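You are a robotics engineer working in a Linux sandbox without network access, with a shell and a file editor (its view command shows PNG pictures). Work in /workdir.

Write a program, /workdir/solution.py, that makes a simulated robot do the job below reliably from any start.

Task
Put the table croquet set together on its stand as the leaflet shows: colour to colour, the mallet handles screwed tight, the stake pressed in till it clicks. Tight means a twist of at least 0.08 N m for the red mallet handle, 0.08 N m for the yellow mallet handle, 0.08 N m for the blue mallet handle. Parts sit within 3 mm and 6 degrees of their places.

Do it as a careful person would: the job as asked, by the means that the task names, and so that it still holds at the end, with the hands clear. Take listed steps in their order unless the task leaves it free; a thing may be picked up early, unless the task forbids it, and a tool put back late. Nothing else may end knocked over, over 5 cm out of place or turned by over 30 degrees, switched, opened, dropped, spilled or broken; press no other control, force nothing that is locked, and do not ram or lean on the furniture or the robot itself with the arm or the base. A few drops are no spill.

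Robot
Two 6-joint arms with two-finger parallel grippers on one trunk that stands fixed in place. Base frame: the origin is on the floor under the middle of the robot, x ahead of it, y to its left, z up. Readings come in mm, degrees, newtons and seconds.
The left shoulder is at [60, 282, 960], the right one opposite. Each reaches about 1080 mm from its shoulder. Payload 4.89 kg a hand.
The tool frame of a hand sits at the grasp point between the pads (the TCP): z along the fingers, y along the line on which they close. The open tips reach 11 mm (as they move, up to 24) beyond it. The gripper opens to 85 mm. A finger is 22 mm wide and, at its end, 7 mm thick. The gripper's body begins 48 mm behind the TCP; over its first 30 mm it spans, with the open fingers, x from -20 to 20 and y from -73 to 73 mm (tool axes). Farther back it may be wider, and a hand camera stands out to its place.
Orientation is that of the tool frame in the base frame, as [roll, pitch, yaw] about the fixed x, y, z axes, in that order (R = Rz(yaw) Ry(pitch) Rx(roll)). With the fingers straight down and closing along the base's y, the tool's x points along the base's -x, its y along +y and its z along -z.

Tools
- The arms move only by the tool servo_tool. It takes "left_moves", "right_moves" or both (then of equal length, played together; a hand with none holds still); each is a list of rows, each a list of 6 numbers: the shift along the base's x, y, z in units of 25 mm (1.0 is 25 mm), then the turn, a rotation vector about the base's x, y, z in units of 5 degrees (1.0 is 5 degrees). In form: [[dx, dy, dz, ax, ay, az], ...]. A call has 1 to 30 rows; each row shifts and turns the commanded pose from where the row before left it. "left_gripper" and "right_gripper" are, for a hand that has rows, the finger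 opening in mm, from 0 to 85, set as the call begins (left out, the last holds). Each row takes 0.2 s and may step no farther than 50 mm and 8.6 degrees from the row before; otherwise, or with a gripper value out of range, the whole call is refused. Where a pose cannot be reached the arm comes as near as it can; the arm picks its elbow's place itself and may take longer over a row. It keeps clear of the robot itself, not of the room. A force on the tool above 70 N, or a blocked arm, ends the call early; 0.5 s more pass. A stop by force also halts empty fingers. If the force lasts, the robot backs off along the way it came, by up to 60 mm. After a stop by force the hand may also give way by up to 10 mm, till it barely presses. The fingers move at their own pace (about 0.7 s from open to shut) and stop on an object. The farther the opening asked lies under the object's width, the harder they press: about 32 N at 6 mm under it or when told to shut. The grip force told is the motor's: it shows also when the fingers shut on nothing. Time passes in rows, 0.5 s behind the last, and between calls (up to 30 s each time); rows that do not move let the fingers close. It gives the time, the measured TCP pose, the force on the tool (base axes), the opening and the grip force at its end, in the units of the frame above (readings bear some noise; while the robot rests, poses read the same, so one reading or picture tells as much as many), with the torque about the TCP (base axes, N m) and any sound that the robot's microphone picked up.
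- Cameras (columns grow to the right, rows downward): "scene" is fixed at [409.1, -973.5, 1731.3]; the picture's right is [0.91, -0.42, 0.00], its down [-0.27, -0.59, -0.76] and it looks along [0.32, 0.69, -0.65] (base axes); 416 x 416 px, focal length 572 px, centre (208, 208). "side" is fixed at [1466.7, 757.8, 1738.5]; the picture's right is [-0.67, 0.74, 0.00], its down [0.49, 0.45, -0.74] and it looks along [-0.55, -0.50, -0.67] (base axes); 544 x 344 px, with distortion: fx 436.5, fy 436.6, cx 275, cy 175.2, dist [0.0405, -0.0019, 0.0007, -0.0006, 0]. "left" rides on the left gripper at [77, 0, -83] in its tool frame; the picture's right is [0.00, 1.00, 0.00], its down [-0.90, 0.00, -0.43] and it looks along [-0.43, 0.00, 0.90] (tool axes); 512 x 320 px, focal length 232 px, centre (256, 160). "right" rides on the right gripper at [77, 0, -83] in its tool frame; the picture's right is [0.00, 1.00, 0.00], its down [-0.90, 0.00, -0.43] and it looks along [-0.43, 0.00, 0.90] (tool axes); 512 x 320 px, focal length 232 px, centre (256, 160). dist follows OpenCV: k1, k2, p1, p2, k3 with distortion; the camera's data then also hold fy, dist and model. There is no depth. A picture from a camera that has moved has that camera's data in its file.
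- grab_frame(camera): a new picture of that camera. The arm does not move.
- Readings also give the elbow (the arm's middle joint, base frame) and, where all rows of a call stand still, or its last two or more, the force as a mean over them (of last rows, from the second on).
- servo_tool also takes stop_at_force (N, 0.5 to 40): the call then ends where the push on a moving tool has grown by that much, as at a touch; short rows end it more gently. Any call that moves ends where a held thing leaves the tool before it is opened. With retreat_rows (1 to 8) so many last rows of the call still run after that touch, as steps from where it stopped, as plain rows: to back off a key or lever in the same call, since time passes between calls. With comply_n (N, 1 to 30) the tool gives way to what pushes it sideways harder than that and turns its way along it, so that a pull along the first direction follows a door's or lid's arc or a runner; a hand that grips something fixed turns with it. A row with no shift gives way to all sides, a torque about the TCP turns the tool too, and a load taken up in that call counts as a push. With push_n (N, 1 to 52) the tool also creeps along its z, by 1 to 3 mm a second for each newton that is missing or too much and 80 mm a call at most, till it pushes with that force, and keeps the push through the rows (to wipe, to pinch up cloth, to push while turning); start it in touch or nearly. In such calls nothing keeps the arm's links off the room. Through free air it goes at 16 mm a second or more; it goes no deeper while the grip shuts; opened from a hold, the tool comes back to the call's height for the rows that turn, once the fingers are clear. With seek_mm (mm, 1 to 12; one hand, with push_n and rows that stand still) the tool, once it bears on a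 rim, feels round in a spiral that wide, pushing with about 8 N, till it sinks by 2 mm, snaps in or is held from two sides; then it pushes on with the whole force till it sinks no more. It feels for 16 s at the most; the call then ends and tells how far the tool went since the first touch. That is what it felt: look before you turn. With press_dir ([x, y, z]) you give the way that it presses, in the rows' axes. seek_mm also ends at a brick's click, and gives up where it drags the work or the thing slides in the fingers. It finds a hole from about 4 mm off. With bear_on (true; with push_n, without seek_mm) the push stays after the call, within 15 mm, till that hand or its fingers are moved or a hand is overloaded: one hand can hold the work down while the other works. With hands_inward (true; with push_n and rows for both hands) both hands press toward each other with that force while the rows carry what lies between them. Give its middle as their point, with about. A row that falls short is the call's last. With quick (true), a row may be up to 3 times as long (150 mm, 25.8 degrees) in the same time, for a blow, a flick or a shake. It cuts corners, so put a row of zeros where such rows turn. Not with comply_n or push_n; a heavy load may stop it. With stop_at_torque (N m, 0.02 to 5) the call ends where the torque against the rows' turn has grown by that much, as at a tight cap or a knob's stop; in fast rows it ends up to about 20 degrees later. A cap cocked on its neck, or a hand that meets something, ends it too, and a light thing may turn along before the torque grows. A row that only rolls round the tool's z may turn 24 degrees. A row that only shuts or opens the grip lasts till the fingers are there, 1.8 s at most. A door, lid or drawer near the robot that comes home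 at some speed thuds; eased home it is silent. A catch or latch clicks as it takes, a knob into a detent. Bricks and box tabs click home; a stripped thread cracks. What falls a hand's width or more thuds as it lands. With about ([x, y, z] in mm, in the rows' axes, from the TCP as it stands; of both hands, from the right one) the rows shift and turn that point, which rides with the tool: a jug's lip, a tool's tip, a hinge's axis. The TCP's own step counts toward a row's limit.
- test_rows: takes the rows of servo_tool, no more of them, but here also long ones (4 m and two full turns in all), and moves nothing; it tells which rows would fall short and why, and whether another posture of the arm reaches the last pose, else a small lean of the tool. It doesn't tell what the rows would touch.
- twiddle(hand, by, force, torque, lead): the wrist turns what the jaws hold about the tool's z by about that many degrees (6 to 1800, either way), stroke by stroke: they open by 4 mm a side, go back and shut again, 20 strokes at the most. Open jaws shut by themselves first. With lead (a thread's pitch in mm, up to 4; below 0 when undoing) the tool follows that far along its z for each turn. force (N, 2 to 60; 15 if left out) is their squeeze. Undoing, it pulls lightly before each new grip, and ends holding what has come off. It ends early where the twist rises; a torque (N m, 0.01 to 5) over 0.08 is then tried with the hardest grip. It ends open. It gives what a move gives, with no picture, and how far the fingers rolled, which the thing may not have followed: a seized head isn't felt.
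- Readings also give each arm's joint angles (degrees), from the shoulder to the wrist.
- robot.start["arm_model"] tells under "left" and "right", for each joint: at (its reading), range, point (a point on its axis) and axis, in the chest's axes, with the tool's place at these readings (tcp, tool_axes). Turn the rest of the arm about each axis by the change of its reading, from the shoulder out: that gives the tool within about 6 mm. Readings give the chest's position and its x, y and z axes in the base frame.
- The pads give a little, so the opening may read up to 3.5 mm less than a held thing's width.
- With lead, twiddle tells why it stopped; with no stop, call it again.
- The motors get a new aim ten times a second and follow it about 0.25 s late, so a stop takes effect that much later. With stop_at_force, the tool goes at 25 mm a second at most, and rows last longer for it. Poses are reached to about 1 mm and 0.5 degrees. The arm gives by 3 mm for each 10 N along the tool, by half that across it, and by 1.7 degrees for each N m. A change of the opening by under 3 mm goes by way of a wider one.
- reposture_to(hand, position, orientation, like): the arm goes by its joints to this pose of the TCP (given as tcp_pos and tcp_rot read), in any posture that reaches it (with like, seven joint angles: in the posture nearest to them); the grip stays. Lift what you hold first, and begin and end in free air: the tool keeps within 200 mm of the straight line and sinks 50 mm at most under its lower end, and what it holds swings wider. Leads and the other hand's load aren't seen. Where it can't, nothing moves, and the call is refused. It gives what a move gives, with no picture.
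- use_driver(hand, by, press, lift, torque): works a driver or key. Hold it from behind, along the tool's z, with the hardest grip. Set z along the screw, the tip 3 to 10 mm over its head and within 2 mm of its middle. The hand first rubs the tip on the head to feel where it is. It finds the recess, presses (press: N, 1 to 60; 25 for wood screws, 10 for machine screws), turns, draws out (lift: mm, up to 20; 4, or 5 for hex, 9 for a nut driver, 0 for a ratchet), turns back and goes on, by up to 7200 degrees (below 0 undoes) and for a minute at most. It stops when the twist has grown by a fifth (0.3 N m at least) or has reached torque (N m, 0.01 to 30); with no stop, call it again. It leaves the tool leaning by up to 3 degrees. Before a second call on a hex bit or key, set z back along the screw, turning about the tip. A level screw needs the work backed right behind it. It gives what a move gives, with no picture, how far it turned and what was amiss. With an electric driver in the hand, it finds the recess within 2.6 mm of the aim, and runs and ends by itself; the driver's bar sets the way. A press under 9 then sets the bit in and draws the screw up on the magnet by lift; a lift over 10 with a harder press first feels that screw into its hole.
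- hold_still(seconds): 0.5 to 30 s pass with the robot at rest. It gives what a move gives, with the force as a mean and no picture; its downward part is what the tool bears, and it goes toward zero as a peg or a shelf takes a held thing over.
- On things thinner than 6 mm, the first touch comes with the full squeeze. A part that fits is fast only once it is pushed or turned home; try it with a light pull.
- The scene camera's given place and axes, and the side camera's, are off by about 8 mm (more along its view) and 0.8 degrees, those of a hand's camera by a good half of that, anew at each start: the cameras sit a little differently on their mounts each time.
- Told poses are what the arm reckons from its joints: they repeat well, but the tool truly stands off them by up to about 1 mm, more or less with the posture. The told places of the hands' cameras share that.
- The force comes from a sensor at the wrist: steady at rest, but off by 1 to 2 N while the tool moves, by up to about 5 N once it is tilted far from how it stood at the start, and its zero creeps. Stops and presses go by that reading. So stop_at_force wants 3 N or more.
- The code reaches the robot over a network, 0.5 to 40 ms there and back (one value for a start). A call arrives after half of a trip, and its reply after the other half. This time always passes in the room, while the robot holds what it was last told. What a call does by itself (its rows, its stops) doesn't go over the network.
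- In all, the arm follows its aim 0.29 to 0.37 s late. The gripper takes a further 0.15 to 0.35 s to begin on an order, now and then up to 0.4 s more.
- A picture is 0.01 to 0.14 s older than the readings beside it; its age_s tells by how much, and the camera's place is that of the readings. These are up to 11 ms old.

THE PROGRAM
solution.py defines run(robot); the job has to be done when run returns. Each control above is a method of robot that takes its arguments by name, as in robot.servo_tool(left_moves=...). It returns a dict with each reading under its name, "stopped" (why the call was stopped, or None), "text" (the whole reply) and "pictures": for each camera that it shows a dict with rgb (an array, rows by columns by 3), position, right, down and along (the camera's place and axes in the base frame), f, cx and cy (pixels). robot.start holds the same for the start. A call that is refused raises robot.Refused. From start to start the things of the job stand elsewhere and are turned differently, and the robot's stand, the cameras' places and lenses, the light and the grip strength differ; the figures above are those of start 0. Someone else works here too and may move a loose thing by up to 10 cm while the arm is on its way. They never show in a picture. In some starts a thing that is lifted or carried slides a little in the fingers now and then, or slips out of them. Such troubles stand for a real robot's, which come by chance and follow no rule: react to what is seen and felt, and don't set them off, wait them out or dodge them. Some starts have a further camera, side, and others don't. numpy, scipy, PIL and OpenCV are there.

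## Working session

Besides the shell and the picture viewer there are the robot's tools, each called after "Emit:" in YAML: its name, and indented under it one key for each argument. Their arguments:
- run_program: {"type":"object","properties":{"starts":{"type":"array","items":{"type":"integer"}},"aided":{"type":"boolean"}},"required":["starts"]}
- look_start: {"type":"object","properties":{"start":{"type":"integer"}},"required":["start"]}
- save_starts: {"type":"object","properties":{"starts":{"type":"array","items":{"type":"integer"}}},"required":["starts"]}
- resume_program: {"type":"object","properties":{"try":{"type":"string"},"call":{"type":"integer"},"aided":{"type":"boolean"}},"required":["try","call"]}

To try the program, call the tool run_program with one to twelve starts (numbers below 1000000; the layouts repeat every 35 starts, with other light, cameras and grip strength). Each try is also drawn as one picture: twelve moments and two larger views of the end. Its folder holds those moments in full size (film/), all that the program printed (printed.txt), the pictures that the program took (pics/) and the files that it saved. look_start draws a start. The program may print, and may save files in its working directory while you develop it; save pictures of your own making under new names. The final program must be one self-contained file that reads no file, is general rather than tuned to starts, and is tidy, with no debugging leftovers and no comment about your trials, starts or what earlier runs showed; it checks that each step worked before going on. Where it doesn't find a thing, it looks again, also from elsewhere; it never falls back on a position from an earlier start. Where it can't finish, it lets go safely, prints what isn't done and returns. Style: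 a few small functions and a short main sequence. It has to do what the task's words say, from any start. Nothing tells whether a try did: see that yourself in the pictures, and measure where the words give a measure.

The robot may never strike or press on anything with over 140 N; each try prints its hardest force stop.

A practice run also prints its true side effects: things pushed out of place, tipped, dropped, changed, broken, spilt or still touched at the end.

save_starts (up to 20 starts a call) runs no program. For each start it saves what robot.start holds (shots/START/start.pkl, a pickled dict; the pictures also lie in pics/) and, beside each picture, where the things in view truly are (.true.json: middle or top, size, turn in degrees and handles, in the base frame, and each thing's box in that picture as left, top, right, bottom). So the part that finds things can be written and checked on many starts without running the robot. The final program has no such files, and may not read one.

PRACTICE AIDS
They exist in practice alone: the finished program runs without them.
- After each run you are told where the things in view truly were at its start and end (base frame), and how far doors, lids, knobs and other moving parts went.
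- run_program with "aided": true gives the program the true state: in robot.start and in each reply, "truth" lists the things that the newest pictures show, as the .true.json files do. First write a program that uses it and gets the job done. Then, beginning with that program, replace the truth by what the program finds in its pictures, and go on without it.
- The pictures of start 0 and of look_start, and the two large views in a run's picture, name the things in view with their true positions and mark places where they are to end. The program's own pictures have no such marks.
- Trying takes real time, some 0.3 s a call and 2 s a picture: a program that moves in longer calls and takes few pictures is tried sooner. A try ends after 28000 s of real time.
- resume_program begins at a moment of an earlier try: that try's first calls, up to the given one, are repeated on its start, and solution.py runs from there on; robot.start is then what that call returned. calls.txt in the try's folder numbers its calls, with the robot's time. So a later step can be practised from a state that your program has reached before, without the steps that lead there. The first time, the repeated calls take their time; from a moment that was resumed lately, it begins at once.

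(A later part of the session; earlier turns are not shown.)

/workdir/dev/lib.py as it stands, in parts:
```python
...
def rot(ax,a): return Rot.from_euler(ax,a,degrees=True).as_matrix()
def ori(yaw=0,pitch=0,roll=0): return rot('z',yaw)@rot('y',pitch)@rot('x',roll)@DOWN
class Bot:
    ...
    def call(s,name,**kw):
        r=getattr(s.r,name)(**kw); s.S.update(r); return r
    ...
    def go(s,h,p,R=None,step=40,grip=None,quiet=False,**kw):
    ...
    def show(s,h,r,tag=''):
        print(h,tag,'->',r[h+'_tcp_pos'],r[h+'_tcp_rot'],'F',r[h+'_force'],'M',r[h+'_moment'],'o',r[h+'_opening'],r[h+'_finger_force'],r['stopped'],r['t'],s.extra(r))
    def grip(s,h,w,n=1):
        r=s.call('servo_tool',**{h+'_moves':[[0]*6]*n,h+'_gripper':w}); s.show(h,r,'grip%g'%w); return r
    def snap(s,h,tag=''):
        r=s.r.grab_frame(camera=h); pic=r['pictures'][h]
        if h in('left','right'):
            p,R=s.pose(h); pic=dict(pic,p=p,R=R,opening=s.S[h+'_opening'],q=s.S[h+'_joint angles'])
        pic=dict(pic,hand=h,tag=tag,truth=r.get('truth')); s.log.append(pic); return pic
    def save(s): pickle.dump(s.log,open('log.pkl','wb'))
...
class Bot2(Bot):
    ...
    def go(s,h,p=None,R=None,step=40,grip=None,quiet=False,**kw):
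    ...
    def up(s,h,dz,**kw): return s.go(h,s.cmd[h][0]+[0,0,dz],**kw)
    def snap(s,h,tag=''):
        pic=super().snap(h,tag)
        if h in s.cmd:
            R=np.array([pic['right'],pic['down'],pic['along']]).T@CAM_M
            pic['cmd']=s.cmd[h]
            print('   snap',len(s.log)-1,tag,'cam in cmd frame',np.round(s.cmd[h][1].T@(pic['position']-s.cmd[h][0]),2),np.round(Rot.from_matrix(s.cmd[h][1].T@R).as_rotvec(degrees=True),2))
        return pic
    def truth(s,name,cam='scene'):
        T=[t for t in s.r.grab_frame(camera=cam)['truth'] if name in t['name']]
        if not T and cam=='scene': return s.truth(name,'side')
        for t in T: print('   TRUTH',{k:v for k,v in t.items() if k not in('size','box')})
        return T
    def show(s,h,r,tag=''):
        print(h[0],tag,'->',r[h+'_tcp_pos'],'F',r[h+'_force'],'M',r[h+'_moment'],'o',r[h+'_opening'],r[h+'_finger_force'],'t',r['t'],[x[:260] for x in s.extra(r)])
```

```bash
cd /workdir; ls; ls dev runs; cat dev/lib.py; cat dev/vis.py; cat dev/truth.py; cat dev/mont.py; cat solution.py
```

```text
dev
pics
runs
shots
solution.py
start0
v
dev:
__pycache__
lib.py
m1.py
m2.py
m3.py
mont.py
truth.py
vis.py

runs:
002_start1
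004_start0
005_start0
006_start35
007_start6
008_start6
009_start6
010_start41
import numpy as np, pickle
from scipy.spatial.transform import Rotation as Rot
DOWN=np.diag([-1.,1,-1])
def rot(ax,a): return Rot.from_euler(ax,a,degrees=True).as_matrix()
def ori(yaw=0,pitch=0,roll=0): return rot('z',yaw)@rot('y',pitch)@rot('x',roll)@DOWN
class Bot:
    def __init__(s,robot): s.r=robot; s.S=dict(robot.start); s.log=[]
    def pose(s,h): return np.array(s.S[h+'_tcp_pos']), Rot.from_euler('xyz',s.S[h+'_tcp_rot'],degrees=True).as_matrix()
    def call(s,name,**kw):
        r=getattr(s.r,name)(**kw); s.S.update(r); return r
    def extra(s,r):
        return [l for l in r['text'].split('\n') if not l.startswith(('t:','left_','right_','chest','left joints','right joints'))]
    def go(s,h,p,R=None,step=40,grip=None,quiet=False,**kw):
        p0,R0=s.pose(h)
        if R is None: R=R0
        d=np.array(p)-p0; w=Rot.from_matrix(R@R0.T).as_rotvec(degrees=True)
        n=int(min(30,max(1,np.ceil(np.linalg.norm(d)/step),np.ceil(np.linalg.norm(w)/8))))
        if grip is not None: kw[h+'_gripper']=grip
        r=s.call('servo_tool',**{h+'_moves':[list(d/n/25)+list(w/n/5)]*n},**kw)
        if not quiet: s.show(h,r,np.round(p,1))
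        return r
    def show(s,h,r,tag=''):
        print(h,tag,'->',r[h+'_tcp_pos'],r[h+'_tcp_rot'],'F',r[h+'_force'],'M',r[h+'_moment'],'o',r[h+'_opening'],r[h+'_finger_force'],r['stopped'],r['t'],s.extra(r))
    def grip(s,h,w,n=1):
        r=s.call('servo_tool',**{h+'_moves':[[0]*6]*n,h+'_gripper':w}); s.show(h,r,'grip%g'%w); return r
    def snap(s,h,tag=''):
        r=s.r.grab_frame(camera=h); pic=r['pictures'][h]
        if h in('left','right'):
            p,R=s.pose(h); pic=dict(pic,p=p,R=R,opening=s.S[h+'_opening'],q=s.S[h+'_joint angles'])
        pic=dict(pic,hand=h,tag=tag,truth=r.get('truth')); s.log.append(pic); return pic
    def save(s): pickle.dump(s.log,open('log.pkl','wb'))
CAM_P=np.array([76.5,0,-83.3]); CAM_M=Rot.from_matrix([[0,1,0],[-.9025,0,-.4307],[-.4307,0,.9025]]).as_matrix()
class Bot2(Bot):
    def __init__(s,robot):
        super().__init__(robot); s.cmd={h:s.pose(h) for h in('left','right')}; s.T={}
    def go(s,h,p=None,R=None,step=40,grip=None,quiet=False,**kw):
        p0,R0=s.cmd[h]
        if R is None: R=R0
        if p is None: p=p0
        p=np.array(p,float); d=p-p0; w=Rot.from_matrix(R@R0.T).as_rotvec(degrees=True)
        n=int(min(30,max(1,np.ceil(np.linalg.norm(d)/step),np.ceil(np.linalg.norm(w)/8))))
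        if grip is not None: kw[h+'_gripper']=grip
        r=s.call('servo_tool',**{h+'_moves':[list(d/n/25)+list(w/n/5)]*n},**kw)
        s.cmd[h]=(p,R)
        if r['stopped'] or 'out of reach' in r['text'] or 'push_n' in kw: s.sync(h)
        if not quiet: s.show(h,r,np.round(p,1))
        return r
    def sync(s,h): s.cmd[h]=s.pose(h)
    def up(s,h,dz,**kw): return s.go(h,s.cmd[h][0]+[0,0,dz],**kw)
    def snap(s,h,tag=''):
        pic=super().snap(h,tag)
        if h in s.cmd:
            R=np.array([pic['right'],pic['down'],pic['along']]).T@CAM_M
            pic['cmd']=s.cmd[h]
            print('   snap',len(s.log)-1,tag,'cam in cmd frame',np.round(s.cmd[h][1].T@(pic['position']-s.cmd[h][0]),2),np.round(Rot.from_matrix(s.cmd[h][1].T@R).as_rotvec(degrees=True),2))
        return pic
    def truth(s,name,cam='scene'):
        T=[t for t in s.r.grab_frame(camera=cam)['truth'] if name in t['name']]
        if not T and cam=='scene': return s.truth(name,'side')
        for t in T: print('   TRUTH',{k:v for k,v in t.items() if k not in('size','box')})
        return T
    def show(s,h,r,tag=''):
        print(h[0],tag,'->',r[h+'_tcp_pos'],'F',r[h+'_force'],'M',r[h+'_moment'],'o',r[h+'_opening'],r[h+'_finger_force'],'t',r['t'],[x[:260] for x in s.extra(r)])
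import numpy as np, cv2
from scipy.spatial.transform import Rotation as Rot
from scipy.optimize import least_squares
from scipy.ndimage import map_coordinates
def ramp(x,w): return np.clip(.5+x/w,0,1)
class View:
    def __init__(s,pic,gain=(1,1,1)):
        s.rgb=cv2.GaussianBlur(pic['rgb'].astype(np.float32),(0,0),.6)*np.float32(gain)
        s.c=np.array(pic['position'],float); s.M=Rot.from_matrix(np.array([pic['right'],pic['down'],pic['along']])).as_matrix()
        s.f=pic['f']; s.pp=np.array([pic['cx'],pic['cy']],float); s.mount=np.zeros(6); s.k=np.zeros(4)
        lg=np.log(s.rgb+4); a=lg[...,0]-lg[...,1]; b=lg[...,1]-lg[...,2]
        s.maps=dict(red=ramp(a-.5*b-.5,.3),yellow=np.minimum(ramp(b-.7*a-.5,.3),ramp(.5-a,.2)),blue=ramp(-.1-b,.3),wood=ramp(a-.08,.15))
    def project(s,P,mount=None,k=None):
        m=s.mount if mount is None else mount; k=s.k if k is None else k
        q=((P-s.c)@s.M.T-m[:3])@Rot.from_rotvec(m[3:],degrees=True).as_matrix()
        x=q[...,:2]/np.maximum(q[...,2:],1)
        return s.pp+k[2:]+s.f*x*(1+k[0]+k[1]*(x**2).sum(-1,keepdims=True))
def sample(img,uv):
    uv=uv.astype(np.float32); return cv2.remap(img,uv[...,0],uv[...,1],cv2.INTER_LINEAR,borderMode=cv2.BORDER_REPLICATE)
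def outline(uv,step=2.5):
    h=cv2.convexHull(uv.astype(np.float32),returnPoints=False).ravel(); nx=np.roll(h,-1)
    d=uv[nx]-uv[h]; ln=np.linalg.norm(d,axis=1)+1e-9; cum=np.r_[0,np.cumsum(ln)]
    at=np.linspace(0,cum[-1],int(np.clip(cum[-1]/step,8,200)),endpoint=False); k=np.searchsorted(cum,at,'right')-1
    return h[k],nx[k],((at-cum[k])/ln[k])[:,None],np.c_[d[k,1],-d[k,0]]/ln[k,None]
def edges(view,uv,n,paint,reach):
    t=np.arange(-reach-2,reach+2.01,.5); pts=uv[:,None]+t[None,:,None]*n[:,None]
    m=sample(view.maps[paint],pts); rgb=sample(view.rgb,pts)
    g=np.linalg.norm(rgb[:,2:]-rgb[:,:-2],axis=2)[:,3:-3]
    gate=m[:,:-8]-m[:,8:]
    peak=np.zeros(g.shape,bool); peak[:,1:-1]=(g[:,1:-1]>=g[:,2:])&(g[:,1:-1]>g[:,:-2])
    sc=peak*np.where(gate>.4,gate,0)*np.sqrt(g)*np.exp(-.5*(t[4:-4]/reach)**2)
    j=sc.argmax(1).clip(1,g.shape[1]-2); i=np.arange(len(j))
    off=t[4:-4][j]+.25*(g[i,j+1]-g[i,j-1])/np.maximum(2*g[i,j]-g[i,j+1]-g[i,j-1],1e-3)
    ok=(sc.max(1)>1)&(uv>3).all(1)&(uv<np.array(view.rgb.shape[1::-1])-4).all(1)
    return ok,(uv*n).sum(1)+off
def ring(r,z,n=36,c=(0,0)):
    a=np.arange(n)*2*np.pi/n; return np.c_[c[0]+r*np.cos(a),c[1]+r*np.sin(a),np.full(n,z)]
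def slab(a,b,z,r=0,c=(0,0)):
    if r==0: return np.array([[c[0]+i*a,c[1]+j*b,z] for i in(-1,1) for j in(-1,1)],float)
    t=np.radians([0,30,60,90]); return np.array([[c[0]+i*(a-r+r*np.cos(x)),c[1]+j*(b-r+r*np.sin(x)),z] for i in(-1,1) for j in(-1,1) for x in t])
def fit(views,model,x0,sig,reaches=(12,6,3,2,2),cams=None,verbose=False):
    """model(x,i)->list of (pts,paint); cams(x,i)->(mount,k)"""
    x=np.array(x0,float); sig=np.array(sig,float); cams=cams or (lambda x,i:(None,None))
    for reach in reaches:
        C=[]
        for i,v in enumerate(views):
            for j,(P,paint) in enumerate(model(x,i)):
                uv=v.project(P,*cams(x,i)); a,b,s,n=outline(uv); p=uv[a]*(1-s)+uv[b]*s
                ok,d=edges(v,p,n,paint,reach)
                if ok.any(): C.append((i,j,a[ok],b[ok],s[ok],n[ok],d[ok]))
        def res(x,split=False):
            Ms={i:model(x,i) for i in range(len(views))}; out=[]
            for i,j,a,b,s,n,d in C:
                uv=views[i].project(Ms[i][j][0],*cams(x,i)); out.append(((uv[a]*(1-s)+uv[b]*s)*n).sum(1)-d)
            return out if split else np.concatenate(out)
        for it in range(3):
            r=res(x); J=np.stack([(res(x+np.eye(len(x))[k]*sig[k]*1e-3)-r)/1e-3 for k in range(len(x))],1)
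            w=1/(1+(r/(reach*.2))**2)/.5**2/4
            H=J.T@(J*w[:,None])+np.eye(len(x)); x=x-sig*np.linalg.solve(H,J.T@(w*r)+(x-x0)/sig)
        if verbose: print(reach,len(r),np.median(abs(r)))
    return x,np.sqrt(np.diag(np.linalg.inv(H)))*sig,[(c[0],c[1],q) for c,q in zip(C,res(x,True))]
def draw(view,shapes,scale=2,cam=(None,None)):
    im=cv2.resize(view.rgb.clip(0,255).astype(np.uint8),None,fx=scale,fy=scale,interpolation=cv2.INTER_CUBIC)
    for P,paint in shapes:
        uv=view.project(P,*cam); h=cv2.convexHull(uv.astype(np.float32)); cv2.polylines(im,[np.int32(((h+.5)*scale-.5)*16)],True,(255,0,255),1,cv2.LINE_AA,4)
    return im
import json,glob,pickle
def truth(s):
    d={}
    for f in sorted(glob.glob(f'/workdir/shots/{s%35}/pics/*.true.json')):
        for t in json.load(open(f))['things']:
            d[(t['name'],tuple(t['centre']))]=t
    return [t for k,t in sorted(d.items())]
def start(s): return pickle.load(open(f'/workdir/shots/{s}/start.pkl','rb'))
import sys
from PIL import Image, ImageDraw
def mont(files,out,cols=2,scale=1.5,rot=False,crop=None):
    ims=[]
    for f in files:
        im=Image.open(f).convert('RGB') if isinstance(f,str) else Image.fromarray(f)
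        if crop: im=im.crop(crop)
        if rot: im=im.rotate(180)
        im=im.resize((int(im.width*scale),int(im.height*scale)),Image.LANCZOS)
        if isinstance(f,str): ImageDraw.Draw(im).text((3,3),f.split('/')[-1],fill=(255,255,0))
        ims.append(im)
    w=max(i.width for i in ims); h=max(i.height for i in ims)
    W=Image.new('RGB',(w*cols,h*((len(ims)+cols-1)//cols)))
    for k,im in enumerate(ims): W.paste(im,((k%cols)*w,(k//cols)*h))
    W.save(out)
if __name__=='__main__':
    mont(sys.argv[4:],sys.argv[1],int(sys.argv[2]),float(sys.argv[3]))
import sys; sys.path.insert(0,'/workdir/dev')
from lib import *
def run(robot):
    b=Bot2(robot)
    def stand():
        t=b.truth('stand')[0]; c=np.array(t['centre']); Rs=rot('z',t['yaw']-.3)
        return (lambda u,v,z: np.array([*(c+Rs@[u,v,0])[:2],z])), t['yaw']-.3
    def exact(h,p,R=None):
        b.go(h,p,R,quiet=True)
        for k in range(3):
            e=np.array(p)-b.pose(h)[0]
            if np.linalg.norm(e)<.6: break
            b.go(h,b.cmd[h][0]+e,quiet=True)
    wrap=lambda a:(a+90)%180-90
    h='left'
    for k,col in ((0,'yellow'),(-1,'red')):
        for i in range(2):
            t=b.truth(col+' mallet head')[0]; c=np.array(t['centre'])
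            b.go(h,c+[0,0,60],ori(wrap(t['yaw'])),grip=45,quiet=True); b.grip(h,45,8)
        exact(h,c+[0,0,18]); b.grip(h,0); b.up(h,80,quiet=True)
        L,yaw=stand()
        b.go(h,L(88*k,50,850),ori(wrap(yaw)),quiet=True); b.grip(h,0,8); L,yaw=stand()
        exact(h,L(88*k,50,805),ori(wrap(yaw)))
        b.up(h,-20,step=2,stop_at_force=5); b.grip(h,36); b.up(h,80,quiet=True); b.truth(col+' mallet head')
    b.go(h,[600,400,1000],ori(0))
    h='right'
    for i in range(2):
        t=b.truth('yellow mallet handle')[0]; c=np.array(t['centre'])
        b.go(h,[*c[:2],990],ori(0),grip=36); b.grip(h,36,8)
    exact(h,[*c[:2],935]); b.grip(h,0); b.up(h,80)
    L,yaw=stand()
    b.go(h,L(0,50,1015),ori(0))
    t=b.truth('yellow mallet head')[0]; c=np.array(t['centre'])
    exact(h,[*c[:2],979]); b.snap(h,'over hole')
    b.go(h,[*c[:2],950],step=1,stop_at_force=4); b.snap(h,'touch'); b.truth('yellow mallet handle')
    b.save()
```

```bash
cd /workdir; cat runs/010_start41/printed.txt | cut -c1-330; cat runs/010_start41/calls.txt | tail -15 | cut -c1-200; cat dev/m3.py
```

```text
   TRUTH {'name': 'yellow mallet head', 'centre': [864.0, 310.0, 761.0], 'yaw': 86.0, 'tilt': 0, 'foot_top_z': [748.0, 774.0]}
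l grip45 -> [863.9, 310.0, 821.3] F [0.1, 0.0, 0.9] M [-0.02, -0.03, 0.01] o 45.3 0.1 t 5.4 []
   TRUTH {'name': 'yellow mallet head', 'centre': [864.0, 310.0, 761.0], 'yaw': 86.0, 'tilt': 0, 'foot_top_z': [748.0, 774.0]}
l grip45 -> [863.9, 310.0, 821.3] F [-0.2, -0.2, 0.3] M [0.0, -0.08, 0.0] o 45.3 0.0 t 8.5 []
l grip0 -> [863.9, 310.4, 778.8] F [0.0, 0.1, 1.0] M [-0.04, 0.0, 0.01] o 26.0 38.8 t 13.2 []
   TRUTH {'name': 'croquet stand', 'centre': [697.0, -27.0, 758.0], 'yaw': -71.0, 'tilt': 0, 'foot_top_z': [740.0, 776.0]}
l grip0 -> [744.0, -11.7, 851.3] F [-0.1, 0.3, -0.1] M [-0.06, -0.01, -0.01] o 26.0 38.5 t 21.2 []
   TRUTH {'name': 'croquet stand', 'centre': [697.0, -27.0, 758.0], 'yaw': -71.0, 'tilt': 0, 'foot_top_z': [740.0, 776.0]}
l [744.6 -10.2 784.2] -> [744.6, -10.9, 792.1] F [-0.1, 0.4, 0.9] M [-0.07, 0.0, 0.0] o 26.0 39.2 t 25.4 ["stopped in row 9 (left hand): the force on the tool changed by as much as was asked; the commanded pose now lies on the row's line, as far along as the tool got"]
l grip36 -> [744.6, -10.9, 792.1] F [0.2, 0.6, 0.4] M [-0.11, 0.01, 0.0] o 36.0 0.1 t 26.7 []
   TRUTH {'name': 'yellow mallet head', 'centre': [744.0, -10.0, 773.0], 'yaw': -71.0, 'tilt': 0, 'foot_top_z': [760.0, 786.0]}
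   TRUTH {'name': 'red mallet head', 'centre': [888.0, 134.0, 753.0], 'yaw': -46.0, 'tilt': 0, 'foot_top_z': [740.0, 766.0]}
l grip45 -> [887.1, 134.6, 812.9] F [-0.3, -0.3, 0.4] M [0.02, -0.06, -0.01] o 45.3 0.0 t 31.9 []
   TRUTH {'name': 'red mallet head', 'centre': [888.0, 134.0, 753.0], 'yaw': -46.0, 'tilt': 0, 'foot_top_z': [740.0, 766.0]}
l grip45 -> [887.1, 134.5, 812.9] F [-0.9, -0.2, 0.6] M [0.03, -0.14, 0.0] o 45.3 0.1 t 35.0 []
l grip0 -> [888.4, 133.9, 770.7] F [0.2, 0.2, 0.4] M [-0.06, 0.0, -0.02] o 26.0 38.3 t 40.8 []
   TRUTH {'name': 'croquet stand', 'centre': [697.0, -27.0, 758.0], 'yaw': -71.0, 'tilt': 0, 'foot_top_z': [740.0, 776.0]}
l grip0 -> [851.8, 119.7, 850.1] F [-0.5, -0.2, 0.1] M [0.0, -0.08, 0.01] o 0.0 31.3 t 45.1 []
   TRUTH {'name': 'croquet stand', 'centre': [697.0, -27.0, 758.0], 'yaw': -71.0, 'tilt': 0, 'foot_top_z': [740.0, 776.0]}
l [714.5  71.3 785.4] -> [716.3, 71.6, 785.2] F [-0.1, 0.4, 0.5] M [-0.07, -0.02, 0.02] o 0.0 31.3 t 50.1 []
l grip36 -> [716.5, 71.5, 785.9] F [0.0, -0.1, 2.9] M [-0.04, 0.03, -0.02] o 37.5 0.1 t 55.8 []
   TRUTH {'name': 'red mallet head', 'centre': [889.0, 133.0, 753.0], 'yaw': -46.0, 'tilt': 0, 'foot_top_z': [740.0, 766.0]}
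l [ 600.  400. 1000.] -> [601.8, 400.5, 999.7] F [-0.4, 0.0, -0.4] M [0.0, -0.07, 0.03] o 36.0 0.0 t 59.5 []
   TRUTH {'name': 'yellow mallet handle', 'centre': [865.0, -250.0, 849.0], 'yaw': -90.0, 'tilt': 0, 'foot_top_z': [748.0, 950.0]}
r [ 865. -250.  990.] -> [864.6, -249.5, 990.7] F [-0.4, -0.3, 0.1] M [0.04, -0.05, 0.0] o 36.9 0.1 t 62.2 []
r grip36 -> [864.4, -249.6, 990.4] F [-0.3, -0.2, -0.1] M [0.02, -0.06, 0.01] o 36.9 0.0 t 64.5 []
   TRUTH {'name': 'yellow mallet handle', 'centre': [865.0, -250.0, 849.0], 'yaw': -90.0, 'tilt': 0, 'foot_top_z': [748.0, 950.0]}
r [ 865. -250.  990.] -> [864.4, -249.6, 990.4] F [-0.5, -0.1, 0.0] M [0.03, -0.08, 0.01] o 36.9 0.0 t 65.3 []
r grip36 -> [864.4, -249.6, 990.4] F [-0.4, -0.2, 0.0] M [0.01, -0.06, 0.02] o 36.9 0.1 t 67.6 []
r grip0 -> [865.4, -249.9, 934.5] F [-0.9, -0.4, -0.2] M [0.06, -0.11, 0.0] o 16.1 38.7 t 73.1 []
r [ 865.8 -249.9 1014. ] -> [865.8, -249.9, 1014.3] F [-0.4, 0.1, -0.1] M [-0.02, -0.06, 0.0] o 16.1 39.0 t 74.2 []
   TRUTH {'name': 'croquet stand', 'centre': [697.0, -27.0, 758.0], 'yaw': -71.0, 'tilt': 0, 'foot_top_z': [740.0, 776.0]}
r [ 744.4  -11.  1015. ] -> [744.4, -10.8, 1015.3] F [-0.5, -0.7, -0.2] M [0.11, -0.09, 0.0] o 16.1 38.9 t 76.2 []
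   TRUTH {'name': 'yellow mallet head', 'centre': [744.0, -10.0, 773.0], 'yaw': -71.0, 'tilt': 0, 'foot_top_z': [760.0, 786.0]}
   snap 0 over hole cam in cmd frame [ 77.3  -0.2 -84. ] [ 0.09  0.06 -0.  ]
r [744. -10. 950.] -> [744.0, -9.8, 968.8] F [-0.3, -0.4, 0.7] M [0.03, -0.08, 0.01] o 16.1 39.0 t 80.6 ["stopped in row 15 (right hand): the force on the tool changed by as much as was asked; the commanded pose now lies on the row's line, as far along as the tool got"]
   snap 1 touch cam in cmd frame [ 77.65  -0.55 -83.56] [ 0.  0. -0.]
   TRUTH {'name': 'yellow mallet handle', 'centre': [744.0, -10.0, 884.0], 'yaw': -90.0, 'tilt': 0, 'foot_top_z': [783.0, 985.0]}
50 67.6 s servo_tool
51 68.6 s servo_tool
52 69.5 s servo_tool
53 70.4 s servo_tool
54 71.2 s servo_tool
55 73.1 s servo_tool
56 74.2 s servo_tool
57 74.2 s grab_frame
58 76.2 s servo_tool
59 76.2 s grab_frame
60 77.1 s servo_tool
61 77.1 s grab_frame
62 80.6 s servo_tool
63 80.6 s grab_frame
64 80.6 s grab_frame
import pickle,sys,glob
from vis import *
from lib import rot,CAM_M,CAM_P
A=pickle.load(open(sorted(glob.glob('/workdir/runs/*/log.pkl'))[-1],'rb'))
S=[(np.r_[slab(135,77.5,1,2),slab(135,77.5,18.5,2),slab(133.5,76,20,1)],'wood')]
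for k,c in ((-1,'red'),(0,'yellow'),(1,'blue')):
    S.append((np.r_[slab(37.7,17.7,20,0,(k*88,50)),slab(37.9,17.9,29.3,0,(k*88,50))],c))
    S.append((np.r_[ring(12.7,20,36,(k*88,-6)),ring(12.7,24,36,(k*88,-6))],c))
t=[t for t in A[-1]['truth'] if 'stand' in t['name']][0]
def model(x,i):
    R=rot('z',x[3]); return [(P@R.T+x[:3],c) for P,c in S]
V=[View(p) for p in A]
for v in V: v.pp-=.5
idx=[0,20,21,24,25,28,29]
x,sd,R=fit([V[i] for i in idx],model,[*t['centre'][:2],740,t['yaw']]+[0]*6,[3,3,.01,2]+[4]*3+[.5]*3,(14,8,4,2,2),lambda x,i:(x[4:10],None))
print(x.round(2),sd.round(2))
for p,v in zip(A,V):
    v.mount=x[4:]
    y,sd,R=fit([v],model,x[:4],[3,3,3,2],(4,2,2))
    pc,Rc=p['cmd']; Rt=v.M.T@CAM_M
    print('cmd',pc.round(1),'tcp-cmd',(p['p']-pc).round(1),'cam-cmd',(v.c-Rt@CAM_P-pc).round(2),'rot',Rot.from_matrix(Rt@Rc.T).as_rotvec(degrees=True).round(2),'stand seen',(y-x[:4]).round(2))
```

```bash
cd /workdir; cat > solution.py <<'EOF'
import sys; sys.path.insert(0,'/workdir/dev')
from lib import *
def run(robot):
    b=Bot2(robot); h='right'
    def T():
        for n in ('yellow mallet handle','yellow mallet head','stand'): b.truth(n)
    print(b.S['right_joint angles'])
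    for i in range(3):
        r=b.call('twiddle',hand=h,by=360,force=20,lead=2); b.show(h,r,'tw'); print(r['text'][:900]); print(r['right_tcp_rot'],r['right_joint angles']); T()
    b.snap(h); b.save()
EOF
```

```text
(no output)
```

Emit:
resume_program:
  try: "010_start41"
  call: 64
  aided: true

```text
start 41: the program ran to its end; ended at 169 s after 13 calls; force stops 0; side effects: none; picture: runs/011_start41/film.png
truly, at the start (base frame, mm): croquet stand middle [697.0, -27.0, 758.0], turned -71.0 degrees; red mallet head middle [888.0, 134.0, 753.0], turned -46.0 degrees; red croquet ball middle [684.0, 170.0, 756.0], turned -159.0 degrees; yellow mallet head middle [864.0, 310.0, 761.0], turned 86.0 degrees; yellow croquet ball middle [703.0, 304.0, 764.0], turned -5.0 degrees; blue mallet head middle [681.0, 464.0, 758.0], turned -101.0 degrees; blue croquet ball middle [914.0, 349.0, 764.0], turned -109.0 degrees; wire hoop middle [679.0, -285.0, 782.0], turned -90.0 degrees; wire hoop middle [754.0, -285.0, 782.0], turned -90.0 degrees; wire hoop middle [679.0, -395.0, 782.0], turned -90.0 degrees; wire hoop middle [754.0, -395.0, 782.0], turned -90.0 degrees; red mallet handle middle [865.0, -370.0, 849.0], turned -90.0 degrees; yellow mallet handle middle [865.0, -250.0, 849.0], turned -90.0 degrees; blue mallet handle middle [865.0, -310.0, 849.0], turned -90.0 degrees; striped stake middle [865.0, -430.0, 803.0], turned -90.0 degrees; croquet parts board middle [775.0, 320.0, 746.0], turned -90.0 degrees
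truly, at the end (base frame, mm): croquet stand middle [697.0, -27.0, 758.0], turned -71.0 degrees; red mallet head middle [889.0, 133.0, 753.0], turned -46.0 degrees; red croquet ball middle [684.0, 170.0, 756.0], turned -159.0 degrees; yellow mallet head middle [744.0, -10.0, 773.0], turned -72.0 degrees; yellow croquet ball middle [703.0, 304.0, 764.0], turned -5.0 degrees; blue mallet head middle [681.0, 464.0, 758.0], turned -101.0 degrees; blue croquet ball middle [914.0, 349.0, 764.0], turned -109.0 degrees; wire hoop middle [679.0, -285.0, 782.0], turned -90.0 degrees; wire hoop middle [754.0, -285.0, 782.0], turned -90.0 degrees; wire hoop middle [679.0, -395.0, 782.0], turned -90.0 degrees; wire hoop middle [754.0, -395.0, 782.0], turned -90.0 degrees; red mallet handle middle [865.0, -370.0, 849.0], turned -90.0 degrees; yellow mallet handle middle [744.0, -10.0, 875.0], turned -83.0 degrees; blue mallet handle middle [865.0, -310.0, 849.0], turned -90.0 degrees; striped stake middle [865.0, -430.0, 803.0], turned -90.0 degrees; croquet parts board middle [775.0, 320.0, 746.0], turned -90.0 degrees
36, 0.35]
left_moment: [-0.1, -0.07, 0.02]
left_opening: 36.0
left_finger_force: 0.1
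left_joint angles: [-12.3, 8.1, 0.0, 102.5, 110.4, 90.0, -12.3]
left_elbow: [120.1, 426.0, 1381.0]
right_tcp_pos: [743.3, -9.3, 965.4]
right_tcp_rot: [179.7, 0.3, 180.0]
right_force: [-0.8, -0.3, 0.1]
right_mean force: [-0.78, -0.49, -0.01]
right_moment: [0.03, -0.12, -0.01]
right_opening: 24.5
right_finger_force: 0.1
right_joint angles: [21.3, 44.2, 0.0, 54.3, 98.9, 89.8, 21.3]
right_elbow: [333.8, -305.8, 1264.9]
chest position: [0.0, 0.1, 960.0]
chest axes: [[1.0, 0.0, 0.0], [0.0, 1.0, 0.0], [0.0, 0.0, 1.0]]
fingers rolled: 360.0
strokes: 4
[179.7, 0.3, 180.0] [21.3, 44.2, 0.0, 54.3, 98.9, 89.8, 21.3]
   TRUTH {'name': 'yellow mallet handle', 'centre': [744.0, -10.0, 878.0], 'yaw': -89.0, 'tilt': 0, 'foot_top_z': [777.0, 979.0]}
   TRUTH {'name': 'yellow mallet head', 'centre': [744.0, -10.0, 773.0], 'yaw': -71.0, 'tilt': 0, 'foot_top_z': [760.0, 786.0]}
   TRUTH {'name': 'croquet stand', 'centre': [697.0, -27.0, 758.0], 'yaw': -71.0, 'tilt': 0, 'foot_top_z': [740.0, 776.0]}
r tw -> [743.2, -8.5, 963.0] F [-1.1, -0.2, 0.5] M [0.03, -0.18, 0.02] o 24.5 0.1 t 168.6 ['fingers rolled: 360.0', 'strokes: 4']
t: 168.6
left_tcp_pos: [602.1, 400.6, 1000.0]
left_tcp_rot: [-179.9, -0.3, -180.0]
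left_force: [-0.2, 0.2, 0.0]
left_mean force: [-0.35, 0.18, -0.08]
left_moment: [-0.04, -0.05, 0.01]
left_opening: 36.0
left_finger_force: 0.0
left_joint angles: [-12.3, 8.1, 0.0, 102.5, 110.4, 90.0, -12.3]
left_elbow: [120.1, 426.0, 1381.0]
right_tcp_pos: [743.2, -8.5, 963.0]
right_tcp_rot: [179.6, 1.0, -179.6]
right_force: [-1.1, -0.2, 0.5]
right_mean force: [-0.98, -0.51, 0.46]
right_moment: [0.03, -0.18, 0.02]
right_opening: 24.5
right_finger_force: 0.1
right_joint angles: [21.4, 43.9, 0.0, 55.4, 100.4, 90.0, 21.0]
right_elbow: [332.1, -305.9, 1266.1]
chest position: [0.0, 0.1, 960.0]
chest axes: [[1.0, 0.0, 0.0], [0.0, 1.0, 0.0], [0.0, 0.0, 1.0]]
fingers rolled: 360.0
strokes: 4
[179.6, 1.0, -179.6] [21.4, 43.9, 0.0, 55.4, 100.4, 90.0, 21.0]
   TRUTH {'name': 'yellow mallet handle', 'centre': [744.0, -10.0, 875.0], 'yaw': -83.0, 'tilt': 0, 'foot_top_z': [774.0, 976.0]}
   TRUTH {'name': 'yellow mallet head', 'centre': [744.0, -10.0, 773.0], 'yaw': -72.0, 'tilt': 0, 'foot_top_z': [760.0, 786.0]}
   TRUTH {'name': 'croquet stand', 'centre': [697.0, -27.0, 758.0], 'yaw': -71.0, 'tilt': 0, 'foot_top_z': [740.0, 776.0]}
   snap 0  cam in cmd frame [ 80.13  -0.43 -76.36] [-0.47 -1.08 -0.36]
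```

```bash
cd /workdir; grep -E "^r tw|TRUTH" runs/011_start41/printed.txt | cut -c1-330
cat > solution.py <<'EOF'
import sys; sys.path.insert(0,'/workdir/dev')
from lib import *
def run(robot):
    b=Bot2(robot); h='right'
    def T():
        for n in ('yellow mallet handle','yellow mallet head','stand'): b.truth(n)
    for i in range(3):
        r=b.call('twiddle',hand=h,by=720,force=20,lead=3,torque=0.12); b.show(h,r,'tw');  print(r['right_tcp_rot'],r['right_joint angles']); T()
    print([k for k in r])
EOF
cat runs/011_start41/calls.txt | tail
```

```text
r tw -> [743.5, -9.9, 967.2] F [-0.4, -0.8, 0.0] M [0.12, -0.09, 0.0] o 24.5 0.1 t 109.7 ['fingers rolled: 360.0', 'strokes: 4']
   TRUTH {'name': 'yellow mallet handle', 'centre': [744.0, -10.0, 881.0], 'yaw': -90.0, 'tilt': 0, 'foot_top_z': [780.0, 982.0]}
   TRUTH {'name': 'yellow mallet head', 'centre': [744.0, -10.0, 773.0], 'yaw': -73.0, 'tilt': 0, 'foot_top_z': [760.0, 786.0]}
   TRUTH {'name': 'croquet stand', 'centre': [697.0, -27.0, 758.0], 'yaw': -71.0, 'tilt': 0, 'foot_top_z': [740.0, 776.0]}
r tw -> [743.3, -9.3, 965.4] F [-0.8, -0.3, 0.1] M [0.03, -0.12, -0.01] o 24.5 0.1 t 139.5 ['fingers rolled: 360.0', 'strokes: 4']
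   TRUTH {'name': 'yellow mallet handle', 'centre': [744.0, -10.0, 878.0], 'yaw': -89.0, 'tilt': 0, 'foot_top_z': [777.0, 979.0]}
   TRUTH {'name': 'yellow mallet head', 'centre': [744.0, -10.0, 773.0], 'yaw': -71.0, 'tilt': 0, 'foot_top_z': [760.0, 786.0]}
   TRUTH {'name': 'croquet stand', 'centre': [697.0, -27.0, 758.0], 'yaw': -71.0, 'tilt': 0, 'foot_top_z': [740.0, 776.0]}
r tw -> [743.2, -8.5, 963.0] F [-1.1, -0.2, 0.5] M [0.03, -0.18, 0.02] o 24.5 0.1 t 168.6 ['fingers rolled: 360.0', 'strokes: 4']
   TRUTH {'name': 'yellow mallet handle', 'centre': [744.0, -10.0, 875.0], 'yaw': -83.0, 'tilt': 0, 'foot_top_z': [774.0, 976.0]}
   TRUTH {'name': 'yellow mallet head', 'centre': [744.0, -10.0, 773.0], 'yaw': -72.0, 'tilt': 0, 'foot_top_z': [760.0, 786.0]}
   TRUTH {'name': 'croquet stand', 'centre': [697.0, -27.0, 758.0], 'yaw': -71.0, 'tilt': 0, 'foot_top_z': [740.0, 776.0]}
68 109.8 s grab_frame
69 139.5 s twiddle
70 139.5 s grab_frame
71 139.5 s grab_frame
72 139.5 s grab_frame
73 168.6 s twiddle
74 168.6 s grab_frame
75 168.7 s grab_frame
76 168.7 s grab_frame
77 168.7 s grab_frame
```

Emit:
resume_program:
  try: "010_start41"
  call: 64
  aided: true

```text
start 41: the program ran to its end; ended at 182 s after 12 calls; force stops 0; side effects: none; picture: runs/012_start41/film.png
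truly, at the start (base frame, mm): croquet stand middle [697.0, -27.0, 758.0], turned -71.0 degrees; red mallet head middle [888.0, 134.0, 753.0], turned -46.0 degrees; red croquet ball middle [684.0, 170.0, 756.0], turned -159.0 degrees; yellow mallet head middle [864.0, 310.0, 761.0], turned 86.0 degrees; yellow croquet ball middle [703.0, 304.0, 764.0], turned -5.0 degrees; blue mallet head middle [681.0, 464.0, 758.0], turned -101.0 degrees; blue croquet ball middle [914.0, 349.0, 764.0], turned -109.0 degrees; wire hoop middle [679.0, -285.0, 782.0], turned -90.0 degrees; wire hoop middle [754.0, -285.0, 782.0], turned -90.0 degrees; wire hoop middle [679.0, -395.0, 782.0], turned -90.0 degrees; wire hoop middle [754.0, -395.0, 782.0], turned -90.0 degrees; red mallet handle middle [865.0, -370.0, 849.0], turned -90.0 degrees; yellow mallet handle middle [865.0, -250.0, 849.0], turned -90.0 degrees; blue mallet handle middle [865.0, -310.0, 849.0], turned -90.0 degrees; striped stake middle [865.0, -430.0, 803.0], turned -90.0 degrees; croquet parts board middle [775.0, 320.0, 746.0], turned -90.0 degrees
truly, at the end (base frame, mm): croquet stand middle [697.0, -27.0, 758.0], turned -71.0 degrees; red mallet head middle [889.0, 133.0, 753.0], turned -46.0 degrees; red croquet ball middle [684.0, 170.0, 756.0], turned -159.0 degrees; yellow mallet head middle [744.0, -10.0, 773.0], turned -70.0 degrees; yellow croquet ball middle [703.0, 304.0, 764.0], turned -5.0 degrees; blue mallet head middle [681.0, 464.0, 758.0], turned -101.0 degrees; blue croquet ball middle [914.0, 349.0, 764.0], turned -109.0 degrees; wire hoop middle [679.0, -285.0, 782.0], turned -90.0 degrees; wire hoop middle [754.0, -285.0, 782.0], turned -90.0 degrees; wire hoop middle [679.0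, -395.0, 782.0], turned -90.0 degrees; wire hoop middle [754.0, -395.0, 782.0], turned -90.0 degrees; red mallet handle middle [865.0, -370.0, 849.0], turned -90.0 degrees; yellow mallet handle middle [744.0, -10.0, 875.0], turned -89.0 degrees; blue mallet handle middle [865.0, -310.0, 849.0], turned -90.0 degrees; striped stake middle [865.0, -430.0, 803.0], turned -90.0 degrees; croquet parts board middle [775.0, 320.0, 746.0], turned -90.0 degrees
r tw -> [743.7, -9.9, 964.4] F [-0.9, -0.4, 0.3] M [0.05, -0.15, 0.0] o 24.5 0.1 t 131.8 ['fingers rolled: 720.0', 'strokes: 6']
[179.9, 0.5, -179.8] [21.3, 44.2, 0.0, 54.6, 99.3, 90.1, 21.1]
   TRUTH {'name': 'yellow mallet handle', 'centre': [744.0, -10.0, 878.0], 'yaw': -90.0, 'tilt': 0, 'foot_top_z': [777.0, 979.0]}
   TRUTH {'name': 'yellow mallet head', 'centre': [744.0, -10.0, 773.0], 'yaw': -72.0, 'tilt': 0, 'foot_top_z': [760.0, 786.0]}
   TRUTH {'name': 'croquet stand', 'centre': [697.0, -27.0, 758.0], 'yaw': -71.0, 'tilt': 0, 'foot_top_z': [740.0, 776.0]}
r tw -> [742.2, -10.9, 962.0] F [-1.2, -0.4, 0.5] M [0.06, -0.19, 0.01] o 24.5 0.1 t 169.1 ['fingers rolled: 363.0', 'strokes: 5', 'stopped: the twist at the wrist rose to the torque asked for']
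[-179.7, 0.5, -124.8] [21.2, 43.9, 0.0, 55.3, 99.8, 89.9, -33.9]
   TRUTH {'name': 'yellow mallet handle', 'centre': [744.0, -10.0, 875.0], 'yaw': -85.0, 'tilt': 0, 'foot_top_z': [774.0, 976.0]}
   TRUTH {'name': 'yellow mallet head', 'centre': [744.0, -10.0, 773.0], 'yaw': -70.0, 'tilt': 0, 'foot_top_z': [760.0, 786.0]}
   TRUTH {'name': 'croquet stand', 'centre': [697.0, -27.0, 758.0], 'yaw': -71.0, 'tilt': 0, 'foot_top_z': [740.0, 776.0]}
r tw -> [742.3, -11.0, 962.0] F [-1.1, -0.1, 0.6] M [0.02, -0.17, 0.0] o 23.6 0.1 t 181.9 ['fingers rolled: 1.0', 'strokes: 2', 'stopped: the twist at the wrist rose to the torque asked for']
[-179.8, 0.5, -135.1] [21.2, 43.9, 0.0, 55.3, 99.8, 90.0, -23.6]
   TRUTH {'name': 'yellow mallet handle', 'centre': [744.0, -10.0, 875.0], 'yaw': -89.0, 'tilt': 0, 'foot_top_z': [774.0, 976.0]}
   TRUTH {'name': 'yellow mallet head', 'centre': [744.0, -10.0, 773.0], 'yaw': -70.0, 'tilt': 0, 'foot_top_z': [760.0, 786.0]}
   TRUTH {'name': 'croquet stand', 'centre': [697.0, -27.0, 758.0], 'yaw': -71.0, 'tilt': 0, 'foot_top_z': [740.0, 776.0]}
['stopped', 'text', 't', 'left_tcp_pos', 'left_tcp_rot', 'left_force', 'left_mean force', 'left_moment', 'left_opening', 'left_finger_force', 'left_joint angles', 'left_elbow', 'right_tcp_pos', 'right_tcp_rot', 'right_force', 'right_mean force', 'right_moment', 'right_opening', 'right_finger_force', 'right_joint angles', 'right_elbow', 'chest position', 'chest axes', 'fingers rolled', 'strokes', 'truth', 'pictures']
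```

```bash
cd /workdir; cat > solution.py <<'EOF'
import sys; sys.path.insert(0,'/workdir/dev')
from lib import *
def run(robot):
    b=Bot2(robot); h='right'
    def stand():
        t=b.truth('stand')[0]; c=np.array(t['centre']); Rs=rot('z',t['yaw'])
        return (lambda u,v,z: np.array([*(c+Rs@[u,v,0])[:2],z])), t['yaw']
    wrap=lambda a:(a+90)%180-90
    for i in range(2):
        L,yaw=stand()
        b.go(h,L(0,50,850),ori(wrap(yaw)),grip=55); b.grip(h,55,8)
    b.go(h,L(0,50,785),step=10,stop_at_force=6); b.snap(h); b.grip(h,0); b.snap(h)
    for i in range(3):
        b.go(h,b.cmd[h][0]+[25,-15,0],ori(wrap(yaw)+15*(i+1)),step=5); b.truth('stand')
    b.go(h,b.cmd[h][0]+[0,0,10],step=5); b.truth('stand'); b.grip(h,0,4)
    b.go(h,b.cmd[h][0]+[0,0,-10],step=5); b.truth('stand')
    b.grip(h,55); b.up(h,100); b.truth('stand')
    b.save()
EOF
```

```text
(no output)
```

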